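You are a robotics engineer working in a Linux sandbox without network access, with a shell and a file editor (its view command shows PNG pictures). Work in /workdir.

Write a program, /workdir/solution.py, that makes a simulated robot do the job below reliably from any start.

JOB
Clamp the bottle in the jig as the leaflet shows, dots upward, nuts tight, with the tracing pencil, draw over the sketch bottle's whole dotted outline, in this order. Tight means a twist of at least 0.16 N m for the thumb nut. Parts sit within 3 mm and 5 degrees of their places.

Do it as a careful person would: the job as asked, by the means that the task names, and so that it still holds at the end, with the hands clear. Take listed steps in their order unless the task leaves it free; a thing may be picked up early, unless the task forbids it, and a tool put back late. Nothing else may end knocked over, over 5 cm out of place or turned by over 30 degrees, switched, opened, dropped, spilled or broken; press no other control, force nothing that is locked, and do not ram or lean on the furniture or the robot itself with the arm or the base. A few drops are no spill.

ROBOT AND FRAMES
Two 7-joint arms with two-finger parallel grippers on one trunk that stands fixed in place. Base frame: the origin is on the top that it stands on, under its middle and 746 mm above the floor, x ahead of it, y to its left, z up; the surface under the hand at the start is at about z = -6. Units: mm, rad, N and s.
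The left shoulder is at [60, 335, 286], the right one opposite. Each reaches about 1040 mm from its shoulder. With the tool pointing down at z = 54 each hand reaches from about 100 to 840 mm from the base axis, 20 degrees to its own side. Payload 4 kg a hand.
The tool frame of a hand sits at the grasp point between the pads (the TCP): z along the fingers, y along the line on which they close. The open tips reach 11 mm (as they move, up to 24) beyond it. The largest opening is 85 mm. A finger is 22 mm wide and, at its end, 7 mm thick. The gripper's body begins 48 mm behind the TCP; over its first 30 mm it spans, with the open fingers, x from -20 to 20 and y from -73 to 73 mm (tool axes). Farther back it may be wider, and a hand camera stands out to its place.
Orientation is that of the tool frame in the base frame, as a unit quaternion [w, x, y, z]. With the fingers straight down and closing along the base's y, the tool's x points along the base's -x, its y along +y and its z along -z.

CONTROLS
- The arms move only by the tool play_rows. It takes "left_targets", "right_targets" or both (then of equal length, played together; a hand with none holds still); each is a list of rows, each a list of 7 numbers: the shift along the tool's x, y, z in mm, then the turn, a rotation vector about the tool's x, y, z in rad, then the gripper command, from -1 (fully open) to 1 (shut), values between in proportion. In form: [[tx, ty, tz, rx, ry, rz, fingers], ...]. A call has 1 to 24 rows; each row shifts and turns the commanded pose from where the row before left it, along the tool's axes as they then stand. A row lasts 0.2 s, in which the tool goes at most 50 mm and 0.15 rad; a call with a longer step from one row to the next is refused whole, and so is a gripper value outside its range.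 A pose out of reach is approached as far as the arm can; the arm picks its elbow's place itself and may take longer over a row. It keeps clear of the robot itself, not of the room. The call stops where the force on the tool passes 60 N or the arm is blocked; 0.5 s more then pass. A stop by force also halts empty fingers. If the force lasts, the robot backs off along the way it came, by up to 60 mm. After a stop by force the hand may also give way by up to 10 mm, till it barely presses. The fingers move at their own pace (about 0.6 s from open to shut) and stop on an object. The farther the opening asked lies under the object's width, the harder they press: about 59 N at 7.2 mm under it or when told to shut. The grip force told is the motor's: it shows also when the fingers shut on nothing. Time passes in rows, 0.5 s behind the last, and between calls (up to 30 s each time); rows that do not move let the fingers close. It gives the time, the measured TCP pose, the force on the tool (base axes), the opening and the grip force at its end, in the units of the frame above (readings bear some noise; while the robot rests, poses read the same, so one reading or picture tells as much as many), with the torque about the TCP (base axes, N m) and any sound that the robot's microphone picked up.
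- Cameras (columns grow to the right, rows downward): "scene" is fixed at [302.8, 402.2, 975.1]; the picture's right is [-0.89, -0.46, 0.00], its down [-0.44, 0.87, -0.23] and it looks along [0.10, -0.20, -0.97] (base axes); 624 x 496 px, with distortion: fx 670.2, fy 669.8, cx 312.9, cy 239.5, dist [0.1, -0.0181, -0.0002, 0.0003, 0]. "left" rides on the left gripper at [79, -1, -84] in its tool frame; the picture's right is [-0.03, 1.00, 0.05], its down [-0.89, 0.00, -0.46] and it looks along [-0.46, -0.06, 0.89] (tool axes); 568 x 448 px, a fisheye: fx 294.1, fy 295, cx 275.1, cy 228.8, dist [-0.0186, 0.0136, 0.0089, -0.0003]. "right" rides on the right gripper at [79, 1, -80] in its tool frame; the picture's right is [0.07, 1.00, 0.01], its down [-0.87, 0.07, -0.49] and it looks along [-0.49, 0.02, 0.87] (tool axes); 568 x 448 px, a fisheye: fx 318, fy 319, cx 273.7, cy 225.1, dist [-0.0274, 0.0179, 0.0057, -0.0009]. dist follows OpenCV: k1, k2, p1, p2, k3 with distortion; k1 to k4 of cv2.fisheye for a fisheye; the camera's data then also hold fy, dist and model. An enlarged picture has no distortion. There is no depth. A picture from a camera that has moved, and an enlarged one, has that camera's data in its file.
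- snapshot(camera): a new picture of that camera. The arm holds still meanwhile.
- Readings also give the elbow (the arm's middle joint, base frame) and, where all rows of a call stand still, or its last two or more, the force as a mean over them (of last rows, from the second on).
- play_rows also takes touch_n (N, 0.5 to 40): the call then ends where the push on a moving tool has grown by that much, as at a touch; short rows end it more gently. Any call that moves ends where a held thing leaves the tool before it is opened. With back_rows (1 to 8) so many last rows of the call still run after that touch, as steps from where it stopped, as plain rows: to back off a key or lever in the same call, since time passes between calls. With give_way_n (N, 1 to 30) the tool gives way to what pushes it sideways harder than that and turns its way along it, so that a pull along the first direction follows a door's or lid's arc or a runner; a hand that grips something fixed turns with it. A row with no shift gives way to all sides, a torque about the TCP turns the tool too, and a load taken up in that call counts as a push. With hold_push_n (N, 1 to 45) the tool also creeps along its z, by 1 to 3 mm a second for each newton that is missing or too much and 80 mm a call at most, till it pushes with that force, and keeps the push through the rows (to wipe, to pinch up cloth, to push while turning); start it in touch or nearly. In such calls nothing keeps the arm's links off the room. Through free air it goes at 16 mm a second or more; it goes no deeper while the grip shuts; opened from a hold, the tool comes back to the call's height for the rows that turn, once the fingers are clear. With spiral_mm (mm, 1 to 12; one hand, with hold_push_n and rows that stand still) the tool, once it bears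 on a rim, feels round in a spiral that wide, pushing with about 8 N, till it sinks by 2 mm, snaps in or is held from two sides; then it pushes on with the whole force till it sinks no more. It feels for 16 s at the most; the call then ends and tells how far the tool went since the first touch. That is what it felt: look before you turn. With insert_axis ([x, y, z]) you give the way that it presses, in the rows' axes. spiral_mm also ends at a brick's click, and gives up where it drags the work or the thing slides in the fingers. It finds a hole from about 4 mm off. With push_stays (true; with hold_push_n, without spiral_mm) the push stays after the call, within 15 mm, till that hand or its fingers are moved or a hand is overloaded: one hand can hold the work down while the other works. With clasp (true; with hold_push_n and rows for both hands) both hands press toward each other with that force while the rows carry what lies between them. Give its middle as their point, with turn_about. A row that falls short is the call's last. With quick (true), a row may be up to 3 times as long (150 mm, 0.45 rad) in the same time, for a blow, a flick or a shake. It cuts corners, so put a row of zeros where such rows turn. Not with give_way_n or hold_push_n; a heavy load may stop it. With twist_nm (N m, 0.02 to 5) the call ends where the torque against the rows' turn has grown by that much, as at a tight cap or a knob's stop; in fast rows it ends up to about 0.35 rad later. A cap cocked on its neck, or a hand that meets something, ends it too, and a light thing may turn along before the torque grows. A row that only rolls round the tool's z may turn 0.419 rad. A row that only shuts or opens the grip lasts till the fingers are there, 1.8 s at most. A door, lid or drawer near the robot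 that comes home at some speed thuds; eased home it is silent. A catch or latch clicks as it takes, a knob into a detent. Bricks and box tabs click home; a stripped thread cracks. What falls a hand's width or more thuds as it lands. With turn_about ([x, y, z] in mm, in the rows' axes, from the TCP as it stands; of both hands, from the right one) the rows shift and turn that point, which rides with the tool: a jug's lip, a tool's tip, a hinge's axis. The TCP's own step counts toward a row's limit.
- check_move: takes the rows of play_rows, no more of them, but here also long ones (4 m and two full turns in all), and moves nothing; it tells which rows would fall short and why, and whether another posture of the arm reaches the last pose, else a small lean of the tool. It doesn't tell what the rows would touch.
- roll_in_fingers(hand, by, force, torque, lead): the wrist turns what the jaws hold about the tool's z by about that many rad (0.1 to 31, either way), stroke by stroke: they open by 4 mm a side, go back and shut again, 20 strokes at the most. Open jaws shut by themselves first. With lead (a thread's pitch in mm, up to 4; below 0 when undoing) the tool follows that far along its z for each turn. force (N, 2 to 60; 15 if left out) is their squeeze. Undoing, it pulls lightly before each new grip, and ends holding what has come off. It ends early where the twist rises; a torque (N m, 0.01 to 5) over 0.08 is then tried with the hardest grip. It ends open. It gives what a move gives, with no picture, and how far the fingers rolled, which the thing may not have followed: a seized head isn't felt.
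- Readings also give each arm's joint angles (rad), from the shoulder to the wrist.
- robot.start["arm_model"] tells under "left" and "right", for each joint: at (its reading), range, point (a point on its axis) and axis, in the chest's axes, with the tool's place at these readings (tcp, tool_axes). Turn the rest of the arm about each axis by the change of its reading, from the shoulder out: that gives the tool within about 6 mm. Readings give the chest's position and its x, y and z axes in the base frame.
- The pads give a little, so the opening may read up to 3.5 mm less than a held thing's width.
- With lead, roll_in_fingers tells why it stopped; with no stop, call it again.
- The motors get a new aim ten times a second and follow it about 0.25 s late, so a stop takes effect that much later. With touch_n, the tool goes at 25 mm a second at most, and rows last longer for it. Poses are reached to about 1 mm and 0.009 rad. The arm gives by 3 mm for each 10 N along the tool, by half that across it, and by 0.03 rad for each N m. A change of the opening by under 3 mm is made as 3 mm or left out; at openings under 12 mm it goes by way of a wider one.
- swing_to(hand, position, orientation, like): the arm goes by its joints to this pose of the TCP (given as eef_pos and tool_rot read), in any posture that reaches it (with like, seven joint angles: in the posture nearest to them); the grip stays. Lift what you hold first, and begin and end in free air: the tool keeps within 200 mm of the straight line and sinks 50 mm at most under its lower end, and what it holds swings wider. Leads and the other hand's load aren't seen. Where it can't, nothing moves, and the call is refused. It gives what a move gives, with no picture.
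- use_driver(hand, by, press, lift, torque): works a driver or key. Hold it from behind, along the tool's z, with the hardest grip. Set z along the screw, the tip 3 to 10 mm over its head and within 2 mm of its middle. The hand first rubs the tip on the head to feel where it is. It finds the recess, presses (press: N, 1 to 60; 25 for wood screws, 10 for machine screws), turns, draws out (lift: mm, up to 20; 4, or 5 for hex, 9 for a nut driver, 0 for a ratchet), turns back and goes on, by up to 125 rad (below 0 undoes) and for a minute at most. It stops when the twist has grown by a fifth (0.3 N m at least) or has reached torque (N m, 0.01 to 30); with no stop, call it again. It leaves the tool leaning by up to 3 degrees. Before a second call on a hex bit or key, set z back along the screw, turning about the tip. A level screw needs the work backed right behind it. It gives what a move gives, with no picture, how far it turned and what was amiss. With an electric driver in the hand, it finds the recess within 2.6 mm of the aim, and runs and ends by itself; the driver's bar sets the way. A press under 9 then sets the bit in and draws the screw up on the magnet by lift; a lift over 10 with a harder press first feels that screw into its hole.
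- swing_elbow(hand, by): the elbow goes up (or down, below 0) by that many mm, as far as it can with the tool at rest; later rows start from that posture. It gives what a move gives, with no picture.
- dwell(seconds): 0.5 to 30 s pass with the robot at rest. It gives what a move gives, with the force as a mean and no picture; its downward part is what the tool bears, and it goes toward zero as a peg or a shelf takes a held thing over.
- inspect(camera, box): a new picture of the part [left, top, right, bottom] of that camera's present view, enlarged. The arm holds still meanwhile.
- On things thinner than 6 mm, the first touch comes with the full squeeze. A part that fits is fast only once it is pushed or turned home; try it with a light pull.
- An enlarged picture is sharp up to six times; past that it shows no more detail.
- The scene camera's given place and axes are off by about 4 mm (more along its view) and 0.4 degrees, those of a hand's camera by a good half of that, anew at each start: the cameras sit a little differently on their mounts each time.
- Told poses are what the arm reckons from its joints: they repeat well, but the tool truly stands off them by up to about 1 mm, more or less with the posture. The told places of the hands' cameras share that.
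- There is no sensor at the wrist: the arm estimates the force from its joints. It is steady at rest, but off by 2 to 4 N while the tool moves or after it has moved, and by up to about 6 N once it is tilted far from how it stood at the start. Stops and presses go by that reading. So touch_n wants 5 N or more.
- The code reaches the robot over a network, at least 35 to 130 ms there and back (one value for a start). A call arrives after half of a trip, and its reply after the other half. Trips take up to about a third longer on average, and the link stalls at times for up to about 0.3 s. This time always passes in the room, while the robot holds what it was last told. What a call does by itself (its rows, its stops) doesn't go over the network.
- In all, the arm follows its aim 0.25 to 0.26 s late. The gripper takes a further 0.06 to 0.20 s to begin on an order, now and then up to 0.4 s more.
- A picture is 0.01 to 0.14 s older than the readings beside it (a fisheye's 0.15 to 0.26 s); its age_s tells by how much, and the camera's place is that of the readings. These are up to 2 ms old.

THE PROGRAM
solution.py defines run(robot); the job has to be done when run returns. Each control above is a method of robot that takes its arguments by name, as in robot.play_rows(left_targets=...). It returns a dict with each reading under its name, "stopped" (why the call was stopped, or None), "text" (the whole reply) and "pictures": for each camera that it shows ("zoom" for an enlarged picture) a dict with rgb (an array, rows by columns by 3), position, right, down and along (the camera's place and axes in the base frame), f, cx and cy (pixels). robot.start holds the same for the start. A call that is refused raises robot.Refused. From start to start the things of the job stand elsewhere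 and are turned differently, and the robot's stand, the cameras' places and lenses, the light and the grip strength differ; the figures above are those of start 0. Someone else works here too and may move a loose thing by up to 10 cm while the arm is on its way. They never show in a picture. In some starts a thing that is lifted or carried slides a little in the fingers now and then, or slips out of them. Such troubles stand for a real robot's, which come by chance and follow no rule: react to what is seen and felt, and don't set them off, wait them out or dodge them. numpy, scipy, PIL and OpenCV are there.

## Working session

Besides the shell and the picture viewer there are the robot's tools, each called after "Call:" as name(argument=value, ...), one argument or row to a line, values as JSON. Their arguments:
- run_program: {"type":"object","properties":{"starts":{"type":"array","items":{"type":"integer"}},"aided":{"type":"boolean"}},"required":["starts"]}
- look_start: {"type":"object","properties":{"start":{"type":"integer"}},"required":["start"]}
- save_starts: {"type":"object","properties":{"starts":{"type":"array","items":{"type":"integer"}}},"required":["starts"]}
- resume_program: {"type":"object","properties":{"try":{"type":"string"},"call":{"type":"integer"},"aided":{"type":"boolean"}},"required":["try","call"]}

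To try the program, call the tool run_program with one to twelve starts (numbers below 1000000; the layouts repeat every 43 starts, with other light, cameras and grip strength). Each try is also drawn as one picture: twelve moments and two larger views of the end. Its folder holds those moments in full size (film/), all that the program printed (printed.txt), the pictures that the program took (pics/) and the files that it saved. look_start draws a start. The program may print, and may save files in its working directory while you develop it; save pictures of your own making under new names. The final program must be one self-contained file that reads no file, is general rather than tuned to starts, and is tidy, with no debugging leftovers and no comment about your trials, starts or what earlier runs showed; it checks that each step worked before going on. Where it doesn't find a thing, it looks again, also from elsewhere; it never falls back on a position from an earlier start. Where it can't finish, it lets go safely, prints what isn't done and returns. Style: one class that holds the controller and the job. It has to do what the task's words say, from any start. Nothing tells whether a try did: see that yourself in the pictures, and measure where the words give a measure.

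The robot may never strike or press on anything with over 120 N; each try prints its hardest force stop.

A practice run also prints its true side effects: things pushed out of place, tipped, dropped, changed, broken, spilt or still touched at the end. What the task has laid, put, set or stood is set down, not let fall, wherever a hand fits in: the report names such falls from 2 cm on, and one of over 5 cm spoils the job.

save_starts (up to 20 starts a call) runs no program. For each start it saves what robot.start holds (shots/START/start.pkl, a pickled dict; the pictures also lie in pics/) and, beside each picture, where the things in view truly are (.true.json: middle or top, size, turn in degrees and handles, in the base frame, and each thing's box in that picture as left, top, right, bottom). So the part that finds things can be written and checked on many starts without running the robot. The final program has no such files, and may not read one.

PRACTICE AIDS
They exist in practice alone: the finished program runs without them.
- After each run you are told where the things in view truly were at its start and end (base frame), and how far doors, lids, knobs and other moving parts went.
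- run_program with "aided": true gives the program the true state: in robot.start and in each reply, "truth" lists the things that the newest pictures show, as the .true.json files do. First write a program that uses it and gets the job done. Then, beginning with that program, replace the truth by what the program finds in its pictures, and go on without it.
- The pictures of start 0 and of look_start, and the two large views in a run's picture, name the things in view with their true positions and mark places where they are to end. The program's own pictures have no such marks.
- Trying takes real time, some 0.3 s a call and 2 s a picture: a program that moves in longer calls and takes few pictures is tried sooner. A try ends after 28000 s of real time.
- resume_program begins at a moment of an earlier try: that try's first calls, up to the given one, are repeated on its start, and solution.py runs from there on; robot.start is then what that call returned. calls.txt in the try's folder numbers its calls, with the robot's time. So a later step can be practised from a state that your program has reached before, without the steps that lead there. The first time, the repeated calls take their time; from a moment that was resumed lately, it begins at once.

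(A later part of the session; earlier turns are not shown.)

```bash
cd /workdir && cat src/d0_spot.py src/d1_dots.py src/e_arm.py
```

```text
# ---------------------------------------------------------------- spotting things on the table
# Pictures are laid onto level planes at several heights. A pattern is a set of points, each of which
# counts one channel of the plane at its height; it is slid over a square of the table.

def in_sight(view, points):
    """Which points lie in a view, unscreened by the robot, and their pixels."""
    pixels = project(view, points)
    return in_picture(view, pixels) & (sample(view["clear"], pixels) > 0), pixels


def clear_pixels(view, spheres):
    """The part of a picture in which neither the spheres nor the camera's own hand show."""
    eye, clear = view["pose"][:3, 3], cv2.erode((view["rgb"].max(-1) > 0).astype(np.uint8), np.ones((5, 5)))
    corners = unit(grid(*[(-1, 0, 1)] * 3))
    for sphere in spheres[unit(spheres[:, :3] - eye) @ view["pose"][:3, 2] > 0.1 + spheres[:, 3] / norm(spheres[:, :3] - eye)]:
        cv2.fillConvexPoly(clear, cv2.convexHull(project(view, sphere[:3] + sphere[3] * corners).astype(np.int32)), 0)
    return clear


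def slide(patterns, channels, middle, reach, step, count):
    """The best few places of the patterns within reach of a middle, as scores and poses.

    A pattern is a pose, its points there and their channels' numbers; channels gives these for a plane's points.
    """
    size = 2 * int(reach / step) + 1
    border = int(max(np.abs(points[:, :2]).max() for _, points, _ in patterns) / step) + 2
    line = step * np.arange(-border - size // 2, border + size // 2 + 1)
    plane = np.stack(np.meshgrid(line, line, 0, indexing="ij"), -1)[:, :, 0] + middle
    layer = lru_cache(maxsize=None)(lambda height: channels(plane + height * step * Z))
    best, winner = np.full((size, size), -np.inf, np.float32), np.zeros((size, size), int)
    for index, (_, points, numbers) in enumerate(patterns):
        cells = (points / step).round().astype(int) + [border, border, 0]
        score = np.zeros((size, size), np.float32)
        for (x, y, height), number in zip(cells.tolist(), numbers):
            score += layer(height)[number, x:x + size, y:y + size]
        score /= len(cells)
        winner[score > best] = index
        best = np.maximum(best, score)
    peaks = np.argwhere(best == ndimage.maximum_filter(best, 13))
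    peaks = peaks[np.argsort(-best[tuple(peaks.T)])[:count]]
    return [(float(best[x, y]), shift(*plane[x + border, y + border]) @ patterns[winner[x, y]][0]) for x, y in peaks]


def leaflet_patterns():
    """Points on a leaflet of each size and turn: dark ones on its drawings and before its foot, and blank ones."""
    columns, gaps = np.array([-0.36, -0.123, 0.114, 0.351]), (-0.48, -0.243, -0.005, 0.233, 0.475)
    across = [u + offset for u in columns for offset in (-0.05, 0, 0.05)]
    dark = [(u, s) for u in across for s in (0.63, 0.17 if u < 0 else 0.235, -0.035)]
    dark += [(side * u, s) for side in (-1, 1) for u in (0.54, 0.58) for s in (0.01, 0.05, 0.1)]
    blank = [(u, s) for u in gaps for s in (0.2, 0.35, 0.66, 0.78)] + [(u, s) for u in columns for s in (0.52, 0.8)]
    blank += [(u, 0.04) for u in np.linspace(-0.45, 0.45, 8)]
    points = np.array([(u, 0.32 * s, 0.632 * s) if s > 0 else (u, s, 0) for u, s in dark + blank])
    return [(turn(yaw * Z), carried(turn(yaw * Z), width * points), [0] * len(dark) + [1] * len(blank))
            for width in (400, 423, 446) for yaw in np.arange(120) * np.pi / 60]


def spot_leaflet(views, table):
    """The score and pose of what looks most like the leaflet in the views."""
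    def channels(points):
        total, weight = 0, 1e-6
        for view in views:
            seen, pixels = in_sight(view, points)
            blue = sample(tones(view, 2.0), pixels)[..., 2]
            darkness = ((ndimage.maximum_filter(blue * seen, 11) - blue) / 0.4).clip(0, 1)
            total, weight = total + seen * (2 * darkness - 1), weight + seen
        return np.float32([total / weight, -total / weight])

    return slide(leaflet_patterns(), channels, (150, 0, table), 750, 8.0, 1)[0]


def edge_channels(view, points):
    """How clear an edge a view shows at the points of a plane, in each of eight directions."""
    seen, pixels = in_sight(view, points)
    image = sample(tones(view, 0.5 * np.median(norm(np.diff(pixels[::8], axis=1)))), pixels)
    dx, dy = [cv2.Sobel(image, -1, *order, scale=0.25) for order in ((0, 1), (1, 0))]
    xx, xy, yy = [cv2.transform(a * b, np.ones((1, 3))) for a, b in ((dx, dx), (dx, dy), (dy, dy))]
    across = [np.sqrt(np.abs(s * s * xx - 2 * s * c * xy + c * c * yy)) for c, s in circle(0 * Z, 1, 16)[:8, :2].tolist()]
    contrast = (np.array(across) - np.roll(across, 4, 0)).clip(0) * cv2.erode(seen.astype(np.uint8), None)
    clarity = contrast ** 2 / (contrast ** 2 + 0.07 ** 2)
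    return np.array([0.4 * part + 0.6 * cv2.dilate(part, None) - 0.7 * cv2.blur(part, (15, 15)) for part in clarity])


def edge_patterns(shape, stance, alike, eye, step):
    """The edges that a shape in a stance shows to an eye, at each turn about the upright."""
    patterns = []
    turns = int(2 * np.pi / alike * norm(carried(stance, shape["skin"])[:, :2]).max() / (2.5 * step)) + 1
    for yaw in np.arange(turns) * 2 * np.pi / alike / turns:
        pose = turn(yaw * Z) @ stance
        points, tangents = outline(shape, carried(inverse(pose), eye))
        some = np.linspace(0, len(points) - 1, 140).astype(int)
        points, tangents = carried(pose, points[some]), tangents[some] @ pose[:3, :3].T
        rays = (eye - points) / (eye - points)[:, 2:]
        flat = tangents - rays * tangents[:, 2:]
        shown = ~hidden(points, eye, [(shape["solids"], pose)]) & (norm(flat) > 0.3)
        numbers = (np.arctan2(flat[:, 1], flat[:, 0]) * 8 / np.pi).round().astype(int) % 8
        points += rays * ((points[:, 2:] / (6 * step)).round() * 6 * step - points[:, 2:])
        patterns.append((pose, points[shown], numbers[shown]))
    return patterns


def has_tint(name, pose, view):
    """Whether a view shows a thing's colour where it would be at a pose."""
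    def colour(points):
        seen, pixels = in_sight(view, points[None])
        seen &= ~hidden(points, view["pose"][:3, 3], view["screens"])
        return np.log(np.median(sample(view["rgb"], pixels)[seen | ~seen.any()], 0) + 5.0)

    around = np.vstack([circle(pose[:3, 3], SHAPES[name]["radius"] + more, 40)[:, :3] for more in (20, 70, 120)])
    own = colour(carried(pose, core(name)))
    tint, (low, high) = np.append(-np.diff(own), own.max() - colour(around).max()), np.transpose(TINTS[name])
    return ((tint > low) & (tint < high)).all()


def spot(name, upset, view, middle, reach):
    """Poses, the likeliest first, at which a view shows something like a thing within reach of a middle."""
    shape, eye = SHAPES[name], view["pose"][:3, 3]
    step = 3.0 if shape["radius"] > 80 else 2.2 if upset == 2 and name not in NUTS else 1.5
    tiles = int(reach / (0.25 * (eye[2] - middle[2]))) + 1
    found = []
    for centre in middle + grid(*[reach * ((2 * np.arange(tiles) + 1) / tiles - 1)] * 2, [0]):
        if in_sight(view, centre + reach / tiles * grid(*[np.linspace(-1, 1, 5)] * 2, [0])[None])[0].any():
            for stance, alike in stances(name, upset):
                patterns = edge_patterns(shape, stance, alike, eye - centre, step)
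                found += slide(patterns, partial(edge_channels, view), centre, reach / tiles + step, step, 4)
    found.sort(key=lambda option: -option[0])
    return (pose for score, pose in found if score > 0.3 and has_tint(name, pose, view))


# ---------------------------------------------------------------- the dotted outline

BELLY_RADIUS, SKIN_STEP = 26.0, 0.15
PENCIL_PUSH, SIDE_GIVE, END_GIVE = 2.6, 0.7, 0.37
SKIN_GRID = np.stack(np.meshgrid(np.arange(-25, 72, SKIN_STEP), np.arange(-32, 32, SKIN_STEP)), -1)


def bottle_radius(x):
    return np.interp(x, *np.transpose(BOTTLE_BODY[:-2]))


def on_bottle(spots):
    """Points in the bottle's frame for spots on its unrolled skin: mm along it, and mm round it from its top."""
    along, angle = spots[..., 0], spots[..., 1] / BELLY_RADIUS
    return np.stack([along, bottle_radius(along) * np.sin(angle), bottle_radius(along) * np.cos(angle)], -1)


def unrolled(view, pose):
    """The bottle's upper side, unrolled over SKIN_GRID: its colours as shares of its own white."""
    image = sample(view["rgb"].astype(np.float32), project(view, carried(pose, on_bottle(SKIN_GRID))))
    image = cv2.GaussianBlur(image, (0, 0), 0.2 / SKIN_STEP) + 10
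    return image / (cv2.medianBlur((image - 10).astype(np.uint8), int(3 / SKIN_STEP) * 2 + 1) + 10.0)


def blue_dots(skin):
    """The spots of the blue dots on an unrolled skin."""
    blue = cv2.GaussianBlur((skin[..., 2] - skin[..., 0]) * (skin[..., 0] < 0.8), (0, 0), 0.4 / SKIN_STEP)
    peaks = (blue == ndimage.maximum_filter(blue, int(2.4 / SKIN_STEP))) & (blue > max(0.06, 0.25 * blue.max()))
    return SKIN_GRID[peaks]


def closed_loop(spots):
    """The largest chain of spots, in the order of the shortest way round it."""
    apart = norm(spots[:, None] - spots)
    labels = connected_components(apart < 7)[1]
    order, rest = [], list(np.flatnonzero(labels == np.bincount(labels).argmax()))
    while rest:
        order.append(rest.pop(apart[order[-1], rest].argmin() if order else 0))
    for _, (i, k) in itertools.product(range(5), itertools.combinations(range(len(order)), 2)):
        a, b, c, d = order[i - 1], order[i], order[k - 1], order[k]
        if apart[a, c] + apart[b, d] < apart[a, b] + apart[c, d] - 1e-6:
            order[i:k] = order[i:k][::-1]
    return spots[order]


def lead_tip(view, pencil):
    """The pixel of a held pencil's tip, found by the bare wood of its point before the white bottle; or None."""
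    per_mm, (behind, tip) = view["f"] / gap(view["pose"], pencil)[0], project(view, carried(pencil, [5 * Z, 0 * Z]))
    half, across = int(8 * per_mm), unit(tip - behind)[::-1] * [1, -1]

    def cone(low, high, more):
        rings = np.vstack([circle(height * Z, 0.3 + 0.23 * height + more, 16)[:, :3] for height in (low, high)])
        corners = cv2.convexHull((project(view, carried(pencil, rings)) - tip + half).round().astype(np.int32))
        return cv2.fillConvexPoly(np.zeros((2 * half + 1,) * 2, np.float32), corners, 1)

    def aside(image, middle):
        return (np.moveaxis(np.indices(image.shape)[::-1], 0, -1) - middle) @ across / per_mm

    image = tones(view, 0.12 * per_mm)
    redness = image[..., 0] - image[..., 2]
    redness = (redness - np.median(redness[image[..., 2] > np.median(image[..., 2])])).clip(0, 0.3)
    around = cone(0, 6, 2) * (1 - cone(2.5, 16, 0.1))
    wood, *sides = [cv2.filter2D(redness, -1, part / (part.sum() + 1e-6))
                    for part in (cone(3, 8, 0), around * (aside(around, half) < 0), around * (aside(around, half) > 0))]
    _, score, _, pixel = cv2.minMaxLoc((wood - np.maximum(*sides)) * (np.abs(aside(wood, tip)) < 2))
    return np.array(pixel, float) if score > 0.12 else None


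def evenly(loop, spacing):
    """Spots at about that spacing round a closed loop."""
    loop = np.vstack([loop, loop[:1]])
    lengths = np.append(0, np.cumsum(norm(np.diff(loop, axis=0))))
    at = np.linspace(0, lengths[-1], int(lengths[-1] / spacing) + 1, endpoint=False)
    return np.column_stack([np.interp(at, lengths, part) for part in loop.T])


def downhill_strokes(loop):
    """The indices of four overlapping strokes that cover a loop, each from the bottle's top down to its side."""
    near, far = [(sense * loop[:, 0] + np.abs(loop[:, 1])).argmin() for sense in (1, -1)]
    strokes = []
    for first, last in itertools.product((near, far), (loop[:, 1].argmin(), loop[:, 1].argmax())):
        length = (last - first + len(loop) // 2) % len(loop) - len(loop) // 2
        strokes.append((first + np.sign(length) * np.arange(-10, abs(length) + 17)) % len(loop))
    return strokes


def follow_dots(view, pose, dots):
    """The bottle's pose, close to the given one, that puts its known dots where a view shows them; or None."""
    per_mm, slack = view["f"] / gap(view["pose"], pose)[0], np.array([3, 3, 2, 0.05, 0.01, 0.03])

    def places(spots, twist):
        return project(view, carried(nudged(pose, pose, twist * slack), on_bottle(spots))) / per_mm

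    twist = np.zeros(6)
    seen = places(blue_dots(unrolled(view, pose)), twist)
    shifts = seen[:, None] - places(dots, twist)
    pairs = np.argwhere(norm(shifts) < 12)
    agree = cdist(*[shifts[tuple(pairs.T)]] * 2) < 0.9
    if agree.sum(1).max(initial=0) < 12:
        return None
    which, known = pairs[agree[agree.sum(1).argmax()]].T
    for _ in range(3):
        twist = least_squares(lambda t: np.append((places(dots[known], t) - seen[which]) / 0.2, t), twist).x
        which, known = np.nonzero(cdist(seen, places(dots, twist)) < 0.9)
    return nudged(pose, pose, twist * slack)


def outward_at(spot):
    return unit(on_bottle(spot) * [0, 1, 1])


def skin_height(points):
    """How far points in the bottle's frame lie above its skin."""
    return norm(points[..., 1:]) - bottle_radius(points[..., 0])


def spot_under(point):
    return np.array([point[0], BELLY_RADIUS * np.arctan2(point[1], point[2])])


# ---------------------------------------------------------------- the arms' reach and clearance

def arm_description(start, hand):
    """Lengths, limits and senses of an arm, from the model that the robot gives."""
    model = start["arm_model"][hand]
    chest = shift(*start["chest position"])
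    chest[:3, :3] = np.transpose(start["chest axes"])
    points = carried(chest, model["point"])
    tool = shift(*start[hand + "_eef_pos"])
    tool[:3, :3] = Rotation.from_quat(np.roll(start[hand + "_tool_rot"], -1)).as_matrix()
    arm = dict(shoulder=np.append(points[0, :2], points[1, 2]), upper=norm(points[3] - points[1]),
               fore=norm(points[5] - points[3]), hand=norm(tool[:3, 3] - points[5]),
               limits=np.array(model["range"])[:, 1], roll_zero=0.0,
               roll_sense=np.sign(chest[:3, :3] @ model["axis"][6] @ tool[:3, 2]),
               mount=inverse(tool) @ told_camera_pose(start["pictures"][hand]))
    hinge = tool[:3, :3].T @ np.cross(points[5] - points[3], tool[:3, 2])
    arm["roll_zero"] = model["at"][6] + arm["roll_sense"] * np.arctan2(hinge[1], hinge[0])
    return arm


def posture(arm, tool):
    """How the arm stands, elbow up, at a tool pose: its elbow, wrist, last joint and reach to spare in mm."""
    wrist = tool[:3, 3] - arm["hand"] * tool[:3, 2]
    line = wrist - arm["shoulder"]
    upper, fore, span = arm["upper"], arm["fore"], norm(line)
    folded = np.sqrt(upper ** 2 + fore ** 2 + 2 * upper * fore * np.cos(arm["limits"][3]))
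    foot = np.clip((upper ** 2 - fore ** 2 + span ** 2) / (2 * span), -upper, upper)
    upward = unit(Z - line * line[2] / span ** 2)
    elbow = arm["shoulder"] + foot * line / span + np.sqrt(upper ** 2 - foot ** 2) * upward
    forearm = unit(wrist - elbow)
    hinge = tool[:3, :3].T @ np.cross(forearm, tool[:3, 2])
    if hinge @ tool[:3, :3].T @ np.cross(upward, line) < 0:
        hinge = -hinge
    bend = np.arccos(np.clip(forearm @ tool[:3, 2], -1, 1))
    return dict(shoulder=arm["shoulder"], elbow=elbow, wrist=wrist,
                roll=wrapped(arm["roll_zero"] - arm["roll_sense"] * np.arctan2(hinge[1], hinge[0])),
                spare=min(span - folded, upper + fore - span, 300 * (arm["limits"][5] - bend)))


def beads(a, b, radius, spacing=25.0):
    """Spheres (x, y, z, radius) in a row from a to b."""
    centres = np.linspace(a, b, int(norm(np.subtract(b, a)) / spacing) + 2)
    return np.column_stack([centres, np.full(len(centres), radius)])


def trunk_spheres(arms):
    """The robot's own stand: its foot, bracket and mast, and the shoulders on their columns."""
    foot = [beads(p, p + 60 * Z, 15) for p in circle(0 * Z, 42, 16)[:, :3]]
    columns = [beads(arm["shoulder"] * [1, 1, 0], arm["shoulder"], 52) for arm in arms]
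    return np.vstack([*foot, *columns, *[(*arm["shoulder"], 78) for arm in arms],
                      beads((30, 0, 100), (-100, 0, 100), 25), beads((30, 0, 125), (-210, 0, 800), 22)])


HAND_SPHERES = np.vstack([beads((0, -42, -55), (0, 42, -55), 34, 35), beads((0, -10, -8), (0, 10, -8), 21, 35),
                          beads((45, 0, -155), (72, 0, -102), 46, 35)])


def arm_spheres(arm, tool, elbow):
    """Spheres that hold an arm and its hand."""
    joints = np.array([arm["shoulder"], elbow, *carried(tool, [(0, 0, -arm["hand"]), (0, 0, -90)])])
    links = joints[:-1] + np.arange(0, 1, 0.1)[:, None, None] * np.diff(joints, axis=0)
    return np.block([[links.reshape(-1, 3), np.tile([[60], [56], [54]], (10, 1))],
                     [carried(tool, HAND_SPHERES[:, :3]), HAND_SPHERES[:, 3:]]])


def finger_spheres(tool, opening):
    """Spheres that hold what a hand's camera sees of its own hand."""
    spheres = np.vstack([beads((0, side * (opening / 2 + 5), tip_reach(opening) - 10), (0, side * (opening / 2 + 14), -45), 14, 8)
                         for side in (-1, 1)] + [beads((0, -58, -64), (0, 58, -64), 24, 10)])
    return np.column_stack([carried(tool, spheres[:, :3]), spheres[:, 3]])


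def swept(arm, tools):
    """Spheres that hold the arm at all of the tool poses."""
    return np.vstack([arm_spheres(arm, tool, posture(arm, tool)["elbow"]) for tool in tools])


def spheres_gap(some, others):
    return (cdist(some[:, :3], others[:, :3]) - some[:, 3:] - others[:, 3]).min()


def solid_clearance(solids, pose, spheres):
    """The least distance in mm between convex solids and spheres."""
    if not len(spheres):
        return np.inf
    faces = np.vstack(solids)
    outside = carried(inverse(pose), spheres[:, :3]) @ faces[:, :3].T + faces[:, 3]
    firsts = np.cumsum([0] + [len(solid) for solid in solids[:-1]])
    return (np.maximum.reduceat(outside, firsts, axis=1).min(1) - spheres[:, 3]).min()


def clearance(arm, tool, opening, spheres):
    """The least distance in mm from the hand and the forearm to the spheres, up to 80."""
    stand = posture(arm, tool)
    centres, radii = spheres[:, :3], spheres[:, 3]

    def from_link(a, b):
        share = ((centres - a) @ (b - a) / norm(b - a) ** 2).clip(0, 1)
        return norm(centres - a - np.outer(share, b - a)) - radii

    near = spheres[from_link(stand["wrist"], tool[:3, 3]) < 180]
    links = [from_link(stand["elbow"], end).min() for end in (stand["wrist"], 0.6 * arm["shoulder"] + 0.4 * stand["elbow"])]
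    return min(80.0, min(links) - 48, solid_clearance(hand_solids(round(opening)), tool, near))


def spin_and_lean(tool):
    """A tool's turn split into its yaw and the rotation vector that leans it from straight down."""
    axis = np.cross(-Z, tool[:3, 2])
    lean = unit(axis) * np.arctan2(norm(axis), -tool[2, 2])
    return yaw_of(turn(-lean) @ tool), lean


def sweep(arm, start, goal):
    """Poses, a row apart, that swing the wrist round the shoulder and keep the last joint in range."""
    def coordinates(tool):
        x, y, z = posture(arm, tool)["wrist"] - arm["shoulder"]
        spin, lean = spin_and_lean(tool)
        return np.array([np.arctan2(y, x), np.hypot(x, y), z, spin, *lean])

    def pose_at(c):
        wrist = arm["shoulder"] + [c[1] * np.cos(c[0]), c[1] * np.sin(c[0]), c[2]]
        return shift(*wrist) @ turn(c[4:]) @ pointing_down(0, 0, -arm["hand"], c[3])

    first = coordinates(start)
    change = coordinates(goal) - first
    needed = change[0] - arm["roll_sense"] * (posture(arm, goal)["roll"] - posture(arm, start)["roll"])
    change[3] = needed + wrapped(change[3] - needed)
    coarse = [pose_at(first + change * t) for t in np.linspace(0, 1, 9)]
    count = int(8 * (np.array([gap(a, b) for a, b in zip(coarse, coarse[1:])]) / [42, 0.135]).max()) + 1
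    return [pose_at(first + change * t) for t in np.arange(1, count + 1) / count]


def within_reach(arm, tool, spare=15.0):
    """The tool pose, drawn in toward the shoulder if it lies too far out."""
    line = posture(arm, tool)["wrist"] - arm["shoulder"]
    radius = np.sqrt(max((arm["upper"] + arm["fore"] - spare) ** 2 - line[2] ** 2, 0))
    return shift(*unit(line[:2]) * min(0, radius - norm(line[:2]))) @ tool


def at_radius(arm, tool, radius):
    """The tool pose with its wrist at that distance from the shoulder's axis."""
    line = (posture(arm, tool)["wrist"] - arm["shoulder"])[:2]
    return shift(*unit(line) * (radius - norm(line))) @ tool


def at_height(pose, z):
    return shift(z=z - pose[2, 3]) @ pose


def drawn_back(tool):
    return shift(z=20) @ tool @ shift(z=-70)


def near_hold(tool, width):
    """The tool pose from which a hand feels its way into a hold."""
    return tool @ shift(z=-40) if width else shift(z=12) @ tool


def straight(start, goal, step, turn_step=0.14):
    """Poses, one row apart, on the straight way from start to goal."""
    distance, angle = gap(start, goal)
    count = int(max(distance / step, angle / turn_step)) + 1
    change = inverse(start) @ goal
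    return [start @ shift(*(change[:3, 3] * t)) @ turn(rotation_vector(change) * t) for t in np.arange(1, count + 1) / count]


def sunk(way, lowest):
    """A way at half its pace, with the poses between its ends sunk as far as lowest and a gentle slope allow."""
    way = [way[0], *[pose for a, b in zip(way, way[1:]) for pose in straight(a, b, 25)]]
    along = np.cumsum([0] + [norm((b - a)[:2, 3]) + 100 * gap(a, b)[1] for a, b in zip(way, way[1:])])
    heights = np.array([way[0][2, 3], *map(lowest, way[1:-1]), way[-1][2, 3]])
    heights = (heights - 1.5 * (np.abs(along - along[:, None]) - 1).clip(0)).max(1)
    way = [at_height(pose, min(height, pose[2, 3])) for pose, height in zip(way, heights)]
    return [pose for a, b in zip(way, way[1:]) if not np.allclose(a, b) for pose in straight(a, b, 30)] or way[-1:]


def plain_ways(arm, start, goal, low):
    """Ways up to a height of low or more, round the shoulder and down to a goal, the shortest first."""
    def raised(pose, height):
        return within_reach(arm, at_height(pose, max(height, pose[2, 3])))

    def upright(pose):
        return shift(*posture(arm, pose)["wrist"]) @ pointing_down(0, 0, -arm["hand"], spin_and_lean(pose)[0])

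    def through(stops):
        across = [pose for a, b in zip(stops, stops[1:]) for pose in sweep(arm, a, b)]
        return straight(start, stops[0], 45) + across + straight(stops[-1], goal, 40)

    for height in (low, low + 70, low + 165):
        yield through([raised(start, height), raised(goal, height)])
    for radius, height in ((480, low), (330, low + 70), (260, low + 165), TUCKED):
        first, last = raised(start, low + 70), raised(goal, low + 70)
        yield through([first, *[at_radius(arm, raised(upright(pose), height), radius) for pose in (first, last)], last])


def winding_way(arm, start, goal, low, is_free, effort):
    """A way of free poses, found by growing random trees from both ends till they meet; or None."""
    def toward(pose, target):
        way, floor = sweep(arm, pose, target), min(start[2, 3], goal[2, 3], low) - 5
        free = list(itertools.takewhile(lambda tool: tool[2, 3] > floor and is_free(tool), way))
        return free, len(free) == len(way)

    def grow(tree, target):
        branch = min(tree, key=lambda way: np.square((way[-1] - target) * [100, 100, 250, 1]).sum())
        free, reached = toward(branch[-1], target)
        tree += [branch + free[:count] for count in range(len(free), 0, -3)]
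        return branch + free, reached

    chance, trees = np.random.default_rng(0), ([[start]], [[goal]])
    for count in range(effort):
        own, opposite = trees[::(-1) ** count]
        azimuth, spin, radius, height = chance.uniform((-2.4, -2.6, 170, low), (2.4, 2.6, 650, low + 280))
        target = shift(*arm["shoulder"][:2]) @ turn(azimuth * Z) @ pointing_down(radius, 0, height, spin)
        if count % 3:
            pose = own[chance.integers(len(own))][-1]
            target = nudged(pose, shift(*pose[:3, 3]), chance.normal((0, 0, 40, 0, 0, 0), (60, 60, 50, 0.15, 0.15, 0.4)))
        branch, _ = grow(own, target)
        rest, met = grow(opposite, branch[-1])
        if met:
            way = (branch + rest[-2::-1])[::(-1) ** count]
            for _ in range(25):
                first, last = np.sort(chance.choice(len(way), 2, replace=False))
                free, reached = toward(way[first], way[last])
                if reached and len(free) < last - first:
                    way[first + 1:last + 1] = free
            return way[1:]
    return None
```

```bash
cd /workdir && cat src/f_robot.py src/g_plan.py
```

```text
class Trouble(Exception):
    """A step didn't work."""


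class SketchingJob:
    """The controller of both arms, and the job that it does with them."""

    def __init__(self, robot):
        self.robot = robot
        self.reading = robot.start
        self.arms = {hand: arm_description(robot.start, hand) for hand in HANDS}
        self.mounts = {hand: self.arms[hand]["mount"] for hand in HANDS}
        self.grips = dict.fromkeys(HANDS, -1.0)
        self.aims = {hand: self.tool(hand) for hand in HANDS}
        self.trunk = trunk_spheres(self.arms.values())
        self.table = -6.0
        self.poses = {}
        self.held = {}
        self.fitted = []
        self.lost = {}
        self.calibration = dict.fromkeys(HANDS, 0.0)
        self.busy = self.last_goal = None
        self.spoilt = []

    # ------------------------------------------------------------ readings and moves

    def tool(self, hand):
        pose = shift(*self.reading[hand + "_eef_pos"])
        pose[:3, :3] = Rotation.from_quat(np.roll(self.reading[hand + "_tool_rot"], -1)).as_matrix()
        return pose

    def opening(self, hand):
        return self.reading[hand + "_opening"]

    def force(self, hand):
        return np.array(self.reading[hand + "_wrist_force"])

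    def rest(self, seconds=0.5):
        self.reading = self.robot.dwell(seconds=seconds)

    def rows(self, hand, poses):
        """Rows that lead from the hand's aim through the poses, in the tenths of a mm that the robot takes, and their end."""
        rows, end = [], self.aims[hand]
        for pose in poses:
            step = inverse(end) @ pose
            rows.append([*step[:3, 3].round(1).tolist(), *rotation_vector(step).round(4).tolist(), self.grips[hand]])
            end = end @ shift(*rows[-1][:3]) @ turn(rows[-1][3:6])
        return rows, end

    def play(self, hand, rows, **options):
        self.reading = self.robot.play_rows(**{hand + "_targets": rows}, **options)
        return self.reading["stopped"]

    def follow(self, hand, poses, pressing=False, **options):
        """Plays poses that lie one row apart; gives the reason for a stop, or None.

        Rows count from the arm's last aim, which isn't told. It is reckoned here, and drawn toward the measured
        pose unless the tool is pressing on something.
        """
        for first in range(0, len(poses), 24):
            rows, end = self.rows(hand, poses[first:first + 24])
            stopped = self.play(hand, rows, **options)
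            distance, angle = gap(self.tool(hand), end)
            if stopped or distance > 12 or angle > 0.08:
                self.aims[hand] = self.tool(hand)
                return stopped or "the arm fell short"
            self.aims[hand] = shift(*(0 if pressing else 0.35) * (self.tool(hand) - end)[:3, 3]) @ end
        return None

    def move(self, hand, goal, step=30.0, turn_step=0.14, **options):
        return self.follow(hand, straight(self.aims[hand], goal, step, turn_step), **options)

    def holder(self, name):
        return next((hand for hand in self.held if self.held[hand][0] == name), None)

    def joints(self, hand):
        return self.reading[hand + "_joint angles"]

    def set_fingers(self, hand, opening):
        self.grips[hand] = float(np.clip(1 - 2 * opening / 85, -1, 1))
        self.play(hand, [[0.0] * 6 + [self.grips[hand]]])

    # ------------------------------------------------------------ pictures

    def view(self, camera, picture):
        """A picture with its camera's pose and the parts of the hand that screen it."""
        view = dict(picture, camera=camera, pose=told_camera_pose(picture), screens=[])
        if camera in HANDS:
            view["tool"] = view["pose"] @ inverse(self.arms[camera]["mount"])
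            view["pose"] = view["tool"] @ self.mounts[camera]
            view["screens"] = [(hand_solids(round(self.opening(camera)))[:7], view["tool"])]
        return view

    def lens(self, camera):
        """The camera's whole field as it stands now, without a new picture."""
        view = self.view(camera, self.robot.start["pictures"][camera])
        if camera in HANDS:
            view["pose"] = self.tool(camera) @ self.mounts[camera]
        return view

    def snapshot(self, camera):
        """A new view of the camera's whole field, with the part of it that the robot leaves clear."""
        view = self.view(camera, self.robot.snapshot(camera=camera)["pictures"][camera])
        arms = [finger_spheres(self.tool(hand), self.opening(hand)) if hand == camera else self.other_arm(other(hand))
                for hand in HANDS]
        return dict(view, clear=clear_pixels(view, np.vstack([self.trunk, *arms])), tones={})

    def enlarge(self, camera, points, margin=8.0):
        """An enlarged view of the points with margin mm around them, or None if they are out of sight."""
        lens, points = self.lens(camera), np.atleast_2d(points)
        pixels = project(lens, points)
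        pad = max(margin * lens["f"] / norm(points - lens["pose"][:3, 3]).mean(), 10)
        low = np.maximum(pixels.min(0) - pad, 0)
        high = np.minimum(pixels.max(0) + pad, lens["rgb"].shape[1::-1])
        if (high - low).min() < 16:
            return None
        return self.view(camera, self.robot.inspect(camera=camera, box=[int(b) for b in (*low, *high)])["pictures"]["zoom"])

    def calibrate(self, hand):
        """Finds how the hand's camera really sits, from where it sees the open pads, unless that is well known."""
        if self.calibration[hand] > 0.85 or self.opening(hand) < 84:
            return
        pads = pads_shape()
        halves = [pads["skin"][side * pads["skin"][:, 1] > 0] for side in (-1, 1)]
        views = [dict(self.enlarge(hand, carried(self.tool(hand), half), 11), screens=[]) for half in halves]
        tool = views[0]["tool"]
        frame = tool @ shift(10, 0, -8) @ turn(np.pi / 2 * Y)
        fits = []
        for along in (-12, -6, 0, 6, 12):
            seen = search_pose(pads, tool @ shift(z=along), views, frame, [4, 8, 9, 0, 0, 0])
            seen = search_pose(pads, seen, views, frame, [2, 2, 2, 0, 0, 0])
            fits.append(refine_pose(pads, seen, views, frame, [5, 5, 5, 0.005, 0.001, 0.005], reaches=(1.2, 0.8, 0.6)))
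        seen, support = max(fits, key=lambda fit: fit[1])
        self.note("calibrate", hand, support)
        if support > self.calibration[hand]:
            self.calibration[hand], self.mounts[hand] = support, inverse(seen) @ tool @ self.mounts[hand]

    # ------------------------------------------------------------ planning and travel

    def kit_spheres(self, without=()):
        """Points on all things that stand on the table, as spheres."""
        points = [carried(pose, SHAPES[name]["skin"]) for name, pose in self.poses.items() if name not in without]
        radii = [8.0 if name == LEAFLET else 0.5 for name in self.poses if name not in without]
        return np.vstack([self.trunk, *[np.column_stack([p, np.full(len(p), r)]) for p, r in zip(points, radii)]])

    def other_arm(self, hand):
        return arm_spheres(self.arms[other(hand)], self.tool(other(hand)), self.reading[other(hand) + "_elbow"])

    def wall_room(self, stand):
        """How far, in mm, wrist and elbow keep from the walls behind and beside the leaflet, and from the shelf."""
        if LEAFLET not in self.poses:
            return np.inf
        wrist, elbow, shoulder = carried(inverse(self.poses[LEAFLET]), [stand[key] for key in ("wrist", "elbow", "shoulder")])
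        side = max(620, shoulder[0] + 40)
        return min(80 - wrist[1], max(170, shoulder[1]) - elbow[1], side - wrist[0], side + 40 - elbow[0],
                   *[max(90 - y, 570 - z, x) for x, y, z in (wrist, elbow)])

    def margin(self, hand, tool, opening, spheres):
        """How comfortable a tool pose is: below 0 it can't be taken, and 30 is as good as any."""
        arm = self.arms[hand]
        stand = posture(arm, tool)
        margin = min(30, stand["spare"] - 4, 80 * (arm["limits"][6] - 0.08 - abs(stand["roll"])), self.wall_room(stand),
                     2 * (carried(tool, HAND_CORNERS)[:, 2].min() - self.table - 8))
        return margin if margin < 0 else min(margin, 4 * clearance(arm, tool, opening, spheres) - 2)

    def approach_margin(self, hand, tool, opening, spheres, rise):
        """The least margin on the way to a tool pose from rise mm above it or behind it."""
        tips = carried(inverse(self.poses[JIG]) @ tool, tip_corners(opening))
        margin = 30 if (tips[:, 2] > PLATE_TOP * (np.abs(tips[:, :2]) < [PLATE_END, PLATE_SIDE]).all(1)).all() else -1
        poses = [shift(z=height) @ tool for height in (0, rise / 3, rise)] + [tool @ shift(z=-45)] * int(tool[2, 2] > -0.97)
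        for pose in poses + [within_reach(self.arms[hand], drawn_back(tool))]:
            if margin >= 0:
                margin = min(margin, self.margin(hand, pose, opening, spheres))
        return margin

    def doubt(self, hand, tool, within=70.0):
        """A cost for tool poses like those that have led nowhere in the present step."""
        gaps = [gap(at_height(tool, 0), at_height(pose, 0)) for tried, pose in self.spoilt if tried == hand]
        return sum(30 * max(0.15, 1 - angle) for distance, angle in gaps if distance < within)

    def rooms(self, hand, tool, kit, neighbour):
        """The room, in mm, that a hand and its load have at a pose: from things, table, walls, other arm and joint limits."""
        arm, stand = self.arms[hand], posture(self.arms[hand], tool)
        things, corners = clearance(arm, tool, self.opening(hand), kit), [*HAND_CORNERS, *tip_corners(self.opening(hand))]
        if hand in self.held:
            name, in_hand = self.held[hand]
            things = min(things, solid_clearance(SHAPES[name]["solids"], tool @ in_hand, np.vstack([kit, neighbour])))
            corners = np.vstack([corners, carried(in_hand, SHAPES[name]["skin"])])
        return np.array([things, carried(tool, corners)[:, 2].min() - self.table, 25 + self.wall_room(stand),
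                         spheres_gap(arm_spheres(arm, tool, stand["elbow"]), neighbour) - 8,
                         10 * stand["spare"], 200 * (arm["limits"][6] - abs(stand["roll"]))])

    def route(self, hand, goal, alone=False, effort=300):
        """Poses, one row apart, on a roomy way to a goal, or None; alone leaves the other arm out of account."""
        arm, start, low = self.arms[hand], self.aims[hand], self.table + 180 + 40 * (hand in self.held)
        rooms = partial(self.rooms, hand, kit=self.kit_spheres(), neighbour=self.other_arm(hand)[:1 if alone else None])
        ends = [(start, rooms(start) - 2), (goal, rooms(goal) - 2)]
        least = np.minimum(ends[0][1], 0.4)

        def is_free(lack, tool):
            wanted = np.minimum(*[room + 0.15 * gap(end, tool)[0] for end, room in ends]).clip(None, 22)
            return (rooms(tool) >= (wanted - lack).clip(least)).all()

        def lowest(tool):
            """A load is carried low, so that it can't fall far."""
            wanted, z = rooms(tool).clip(None, 22) - 2, tool[2, 3]
            while (rooms(at_height(tool, z - 10)) >= wanted.clip(least)).all():
                z -= 10
            return z

        for lack in (1, 8, 15, 22) if is_free(22, goal) else ():
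            free = partial(is_free, lack)
            way = next((way for way in plain_ways(arm, start, goal, low) if all(map(free, way[::-4] + way))), None)
            way = way or winding_way(arm, start, goal, low, free, effort * (lack > 1))
            if way:
                return sunk([start, *way], lowest) if hand in self.held else way
        return None

    def travel(self, hand, goal):
        """Takes the hand through free air to a goal above the table; the other arm makes way."""
        self.busy, self.last_goal = hand, goal
        distance, angle = gap(self.aims[hand], goal)
        if distance < 15 and angle < 0.15:
            way = straight(self.aims[hand], goal, 30)
        else:
            way = self.route(hand, goal, alone=True)
            if way:
                self.make_way(other(hand), swept(self.arms[hand], [self.aims[hand], *way[::2], goal, shift(z=-90) @ goal]))
            way = way and self.route(hand, goal)
        if not way:
            raise Trouble(f"there is no clear way for the {hand} hand")
        self.drive(hand, way)

    def drive(self, hand, way):
        for first in range(0, len(way), 7):
            stopped = self.follow(hand, way[first:first + 7])
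            self.straighten(hand, 60 * (abs(self.joints(hand)[2]) < 0.5))
            self.check_hold(hand)
            if stopped:
                raise Trouble(f"the {hand} hand was stopped on its way")

    def straighten(self, hand, beyond):
        """Brings an elbow that has swung aside back up, as the plans expect it."""
        drop = posture(self.arms[hand], self.tool(hand))["elbow"] - self.reading[hand + "_elbow"]
        if norm(drop) > beyond:
            self.reading = self.robot.swing_elbow(hand=hand, by=float(max(drop[2], 0) + 40))

    def waiting_places(self, hand):
        """Poses in which the hand can wait, each with a cost for how much of the work it crowds or hides."""
        arm, leaflet, kit = self.arms[hand], self.poses[LEAFLET], self.kit_spheres()
        area = carried(leaflet, [(x, y, 20) for x in np.linspace(-420, 440, 16) for y in np.linspace(-420, -10, 8)])
        eye = self.lens("scene")["pose"][:3, 3]
        rays = unit(area - eye)
        rings = [(*ring, 0) for ring in (TUCKED, (320, 250), (450, 250), (600, 380))] + [(240, 380, spin) for spin in (0, -1.3, 1.3)]
        for azimuth, (radius, height, spin) in itertools.product(np.linspace(-2.6, 2.6, 27), rings):
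            x, y = arm["shoulder"][:2] + radius * np.array([np.cos(azimuth), np.sin(azimuth)])
            place = pointing_down(x, y, self.table + height, azimuth + spin)
            if self.margin(hand, place, 85, kit) > 0 and clearance(arm, place, 85, kit) > 30:
                spheres = swept(arm, [place])
                hides = (norm(np.cross(rays[:, None], spheres[:, :3] - eye)) < spheres[:, 3]).any(1).mean()
                yield hides + 2 * np.mean(norm(area[:, :2] - [x, y]) < 240) - min(abs(y), 550) / 1500 + (height + radius) / 2000, place

    def make_way(self, hand, needed, room=55.0):
        """Takes the hand to a waiting place, unless it is well clear of the spheres that the other arm needs."""
        arm, now = self.arms[hand], self.tool(hand)
        if spheres_gap(arm_spheres(arm, now, self.reading[hand + "_elbow"]), needed) >= room:
            return
        options = [(cost + 0.1 * max(0, room + 15 - spheres_gap(swept(arm, [place]), needed)) + gap(now, place)[0] / 8000, place)
                   for cost, place in self.waiting_places(hand)]
        for _, place in sorted(options, key=lambda option: option[0]):
            if gap(now, place)[0] < 20:
                return
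            way = self.route(hand, place, effort=20)
            if way:
                self.drive(hand, way)
                return

    def seats(self, name):
        """The poses that a part may take in the jig, and how far above them its way in begins."""
        crosswise = (np.pi / 2, -np.pi / 2)
        if name in NUTS:
            side = HOLE_OFFSET * NUT_SIDES[name]
            poses, rise = [flat_pose(STUD_X, side, THREAD_TOP, a) for a in np.arange(12) * np.pi / 6], 30
        else:
            poses, rise = {
                BELLY_CHOCK: ([flat_pose(PEG_X, 0, PLATE_TOP, a) for a in crosswise], 45),
                NECK_CHOCK: ([flat_pose(STUD_X, 0, PLATE_TOP, a) for a in crosswise], 95),
                BAR: ([flat_pose(STUD_X, 0, BAR_IN_JIG, a) for a in crosswise], 55),
                BOTTLE: ([shift(-1, 0, BOTTLE_IN_JIG)], 75),
                PENCIL: ([flat_pose(33, 0, BOTTLE_IN_JIG + 20, a) for a in np.arange(12) * np.pi / 6], 50),
            }[name]
        return [self.poses[JIG] @ pose for pose in poses], rise

    def plan(self, name, pose, grips, places, rise=45, touched=(), hands=HANDS):
        """The best way to bring a thing from a pose, or in the hand that has it, to one of the places.

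        Touched are the things that it meets there. A plan has a merit, and if there is a way, all else about it.
        """
        holder = self.holder(name) if pose is None else None
        if holder:
            grips, hands = [(0, inverse(self.held[holder][1]), self.opening(holder))], [holder]
        around, beside = self.kit_spheres(without=[name, HOLDERS.get(name)]), self.kit_spheres(without=[name, *touched])
        best = dict(merit=-np.inf)
        for (cost, grip, width), hand in itertools.product(grips, hands):
            cost += 0 if holder else 3 * (hand != self.busy) + self.doubt(hand, pose @ grip)
            if 30 - cost <= best["merit"]:
                continue
            taking, gape = (30, 0) if holder else max(
                (self.approach_margin(hand, pose @ grip, width + gape, around, 45) * share, gape) for gape, share in ((20, 1), (9, 0.6)))
            for place in places:
                if taking < 0 or taking - cost <= best["merit"]:
                    break
                margin = min(taking, self.approach_margin(hand, place @ grip, width + 10, beside, rise))
                merit = margin - cost - self.doubt(hand, place @ grip)
                if margin >= 0 and merit > best["merit"]:
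                    best = dict(merit=merit, hand=hand, grip=grip, width=width, gape=gape, place=place)
        return best

    def plan_seat(self, name, pose=None, hands=HANDS):
        """The best way to bring a thing to its seat in the jig, which takes one of its usual grips."""
        pose, grips = self.poses.get(name) if pose is None else pose, SHAPES[name]["grips"]
        if pose is None:
            grip = inverse(self.held[self.holder(name)][1])
            if not any(np.less(gap(grip, usual), (12, 0.25)).all() for _, usual, _ in grips):
                return dict(merit=-np.inf)
        return self.plan(name, pose, grips, *self.seats(name), [JIG, *self.fitted], hands)

    def free_spots(self, name):
        """Spots among the things, where the table is sure to be, with room for one of them; the handiest first."""
        around = self.kit_spheres(without=[name])
        around = around[around[:, 2] < 200]
        spread = hull([point[:2] for point in [pose[:3, 3] for pose in self.poses.values()] + list(self.trunk[self.trunk[:, 2] < 1])
                       + list(carried(self.poses[LEAFLET], grid((-300, 300), (-250, 0), [0])))])
        spots = grid(np.arange(-300, 800, 20), np.arange(-600, 600, 20))
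        spots = spots[(spots @ spread[:, :2].T + spread[:, 2]).max(1) < 0]
        room = (cdist(spots, around[:, :2]) - around[:, 3]).min(1) - SHAPES[name]["radius"]
        order, chosen = np.argsort(norm(spots - HANDY) - 4 * room.clip(None, 80)), []
        for spot in spots[order][room[order] > 20]:
            if all(norm(spot - earlier) > 90 for earlier in chosen):
                chosen.append(spot)
        return chosen[:10]

    def plan_relay(self, name):
        """A way to a spot from which a thing can go on to the jig, or else onto its end, from which it can be righted."""
        pose, shape = self.poses.get(name), SHAPES[name]
        upright = pose is not None and pose[2, 2] > 0.95
        grips = shape["grips"] + ([] if pose is None or name == PENCIL and upright else turning_grips(name, pose))
        if name == PENCIL:
            places = [self.poses[PENCIL_BLOCK] @ flat_pose(0, 0, PENCIL_IN_BLOCK, yaw) for yaw in np.arange(32) * np.pi / 16]
            return self.plan(name, pose, grips, [] if upright else places, touched=[PENCIL_BLOCK])
        ends = np.unique([side * np.pi / 2 * axis for axis, _, _ in shape.get("pinches", []) if not axis[2] for side in (1, -1)], axis=0)
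        for rotations, spot in itertools.product(([0 * X], [] if upright else ends), self.free_spots(name)):
            places = [flat_pose(*spot, self.table + 7, yaw) @ resting(name, rotation)
                      for yaw in np.arange(8) * np.pi / 4 for rotation in rotations]
            while places:
                plan = self.plan(name, pose, grips, places)
                if "hand" in plan and (rotations is ends or "hand" in self.plan_seat(name, plan["place"])):
                    return plan
                places = [place for place in places if place is not plan.get("place", place)]
        return dict(merit=-np.inf)

    def usable_holds(self, hand, holds):
        """The holds that a hand can take, each as its merit, tool pose and width and the spheres that the arm needs."""
        arm, kit = self.arms[hand], self.kit_spheres()
        for cost, pose, width in holds:
            tool, margin = self.poses[JIG] @ pose, 30
            tips = carried(tool, tip_corners(width))
            around = kit[(kit[:, 2] + kit[:, 3] > tips[:, 2].min() + 2) & (cdist(kit[:, :3], tips).min(1) > 10 * (width == 0))]
            for stop in (tool, near_hold(tool, width), drawn_back(tool)):
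                margin = margin if margin < 0 else min(margin, self.margin(hand, stop, width and width + 12, around))
            if margin >= 0:
                merit = min(margin, clearance(arm, tool, 0, self.trunk)) - cost - 30
                yield merit, tool, width, swept(arm, [tool, drawn_back(tool)])

    def plan_with_hold(self, hand, ways_to_work, holds):
        """The best way for a hand to work while the other one takes one of the holds, and that hand's poses for it.

        The ways come best first, each as a merit, poses in the jig's frame, and spheres for the arm and for what it holds.
        """
        best, usable = dict(merit=-np.inf), None
        for working, poses, needed, load in ways_to_work:
            if working <= best["merit"] + 2:
                break
            usable = list(self.usable_holds(other(hand), holds)) if usable is None else usable
            padded = needed + np.outer((needed[:, 2] - self.table - 150).clip(0, 300) / 20, [0, 0, 0, 1])
            options = []
            for merit, tool, width, spheres in usable:
                room = spheres_gap(spheres, padded) if working + merit > best["merit"] - 10 else 0
                if room > 0 and solid_clearance(hand_solids(round(width)), tool, load) > 4:
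                    options.append((min(merit, 2 * room - 30), inverse(self.poses[JIG]) @ tool, width))
            options.sort(key=lambda option: -option[0])
            if options and working + options[0][0] > best["merit"]:
                best = dict(merit=working + options[0][0], hand=hand, poses=poses, holds=options[:40])
        return best

    def strokes(self, hand, name):
        """Ways for a hand to turn a nut; the poses lie along one stroke."""
        arm, jig, around = self.arms[hand], self.poses[JIG], self.kit_spheres(without=[JIG, *self.fitted])
        on_nut = shift(STUD_X, HOLE_OFFSET * NUT_SIDES[name], NUT_IN_JIG) @ SHAPES[name]["grips"][0][1]
        middle = -arm["roll_sense"] * posture(arm, jig @ on_nut)["roll"]
        poses = [on_nut @ turn((middle + 0.3 * step) * Z) for step in range(-8, 9)]
        margins = [self.approach_margin(hand, jig @ pose, 36, around, 22) for pose in poses]
        options = [(min(margins[first:first + steps + 1]) - cost - 1.2 * abs(first + steps / 2 - 8)
                    - self.doubt(hand, jig @ poses[first]), poses[first:first + steps + 1])
                   for steps, cost in ((8, 0), (4, 9), (2, 22)) for first in range(17 - steps)
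                   if min(margins[first:first + steps + 1]) >= 0]
        elbow, aside = posture(arm, jig @ on_nut)["elbow"], unit(np.cross(Z, (jig @ on_nut)[:3, 3] - arm["shoulder"]))
        for merit, stroke in sorted(options, key=lambda option: -option[0]):
            swings = (20 + 6 * len(stroke)) * np.linspace(-1, 1, len(stroke))
            needed = [arm_spheres(arm, jig @ pose, elbow + swing * aside) for pose, swing in zip(stroke, swings)]
            yield merit, stroke, np.vstack(needed[::2]), []

    def slants(self, hand, grip):
        """Ways for a hand to draw with the pencil in a grip; the poses bound the drawing, and the last lies above it."""
        arm, jig, around = self.arms[hand], self.poses[JIG], self.kit_spheres(without=[JIG, PENCIL, *self.fitted])
        options = []
        for along, across, spin in itertools.product((0, -0.25, 0.25, -0.5, 0.5), (0, -0.2, 0.2), np.arange(12) * np.pi / 6):
            pencil = turn(np.array([across, along, 0])) @ turn(spin * Z)
            poses = [shift(*point) @ pencil @ grip for point in DRAWING_BOUNDS]
            margin = min(self.margin(hand, jig @ pose, SHAPES[PENCIL]["width"], around) for pose in poses)
            if margin >= 0:
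                glance = np.arccos(unit((pencil @ grip @ self.mounts[hand])[:3, 3])[2])
                cost = 30 * along ** 2 + 25 * abs(across) + 40 * max(0, glance - 0.55) + self.doubt(hand, jig @ poses[-1])
                options.append((margin - cost, poses, pencil[:3, 2]))
        for merit, poses, axis in sorted(options, key=lambda option: -option[0]):
            load = [(*carried(jig, point + height * axis), radius) for point in DRAWING_BOUNDS
                    for height, radius in ((0, 1), (8, 2), (16, 4), (26, 4), (38, 9), (50, 9))]
            yield merit, poses, swept(arm, [jig @ pose for pose in poses]), np.array(load)

    def plan_screwing(self, name):
        """The best way to tighten a nut. A hold on the bottle comes first, as it also keeps that from creeping round."""
        best = dict(merit=-np.inf)
        for spots, hand in itertools.product((BOTTLE_SPOTS[:1], PLATE_SPOTS), sorted(HANDS, key=lambda hand: hand != self.busy)):
            if best["merit"] < (-15 if spots is PLATE_SPOTS else 15):
                plan = self.plan_with_hold(hand, self.strokes(hand, name), pressing_holds(spots))
                best = max(best, plan, key=lambda option: option["merit"])
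        return best

    def plan_drawing(self, hand, grip):
        """The best way to draw. A grip on the bottle comes first, as it keeps that stiller than a press does."""
        presses = [(cost + 40, pose, width) for cost, pose, width in pressing_holds(BOTTLE_SPOTS)]
        return self.plan_with_hold(hand, self.slants(hand, grip), gripping_holds() + presses)
```

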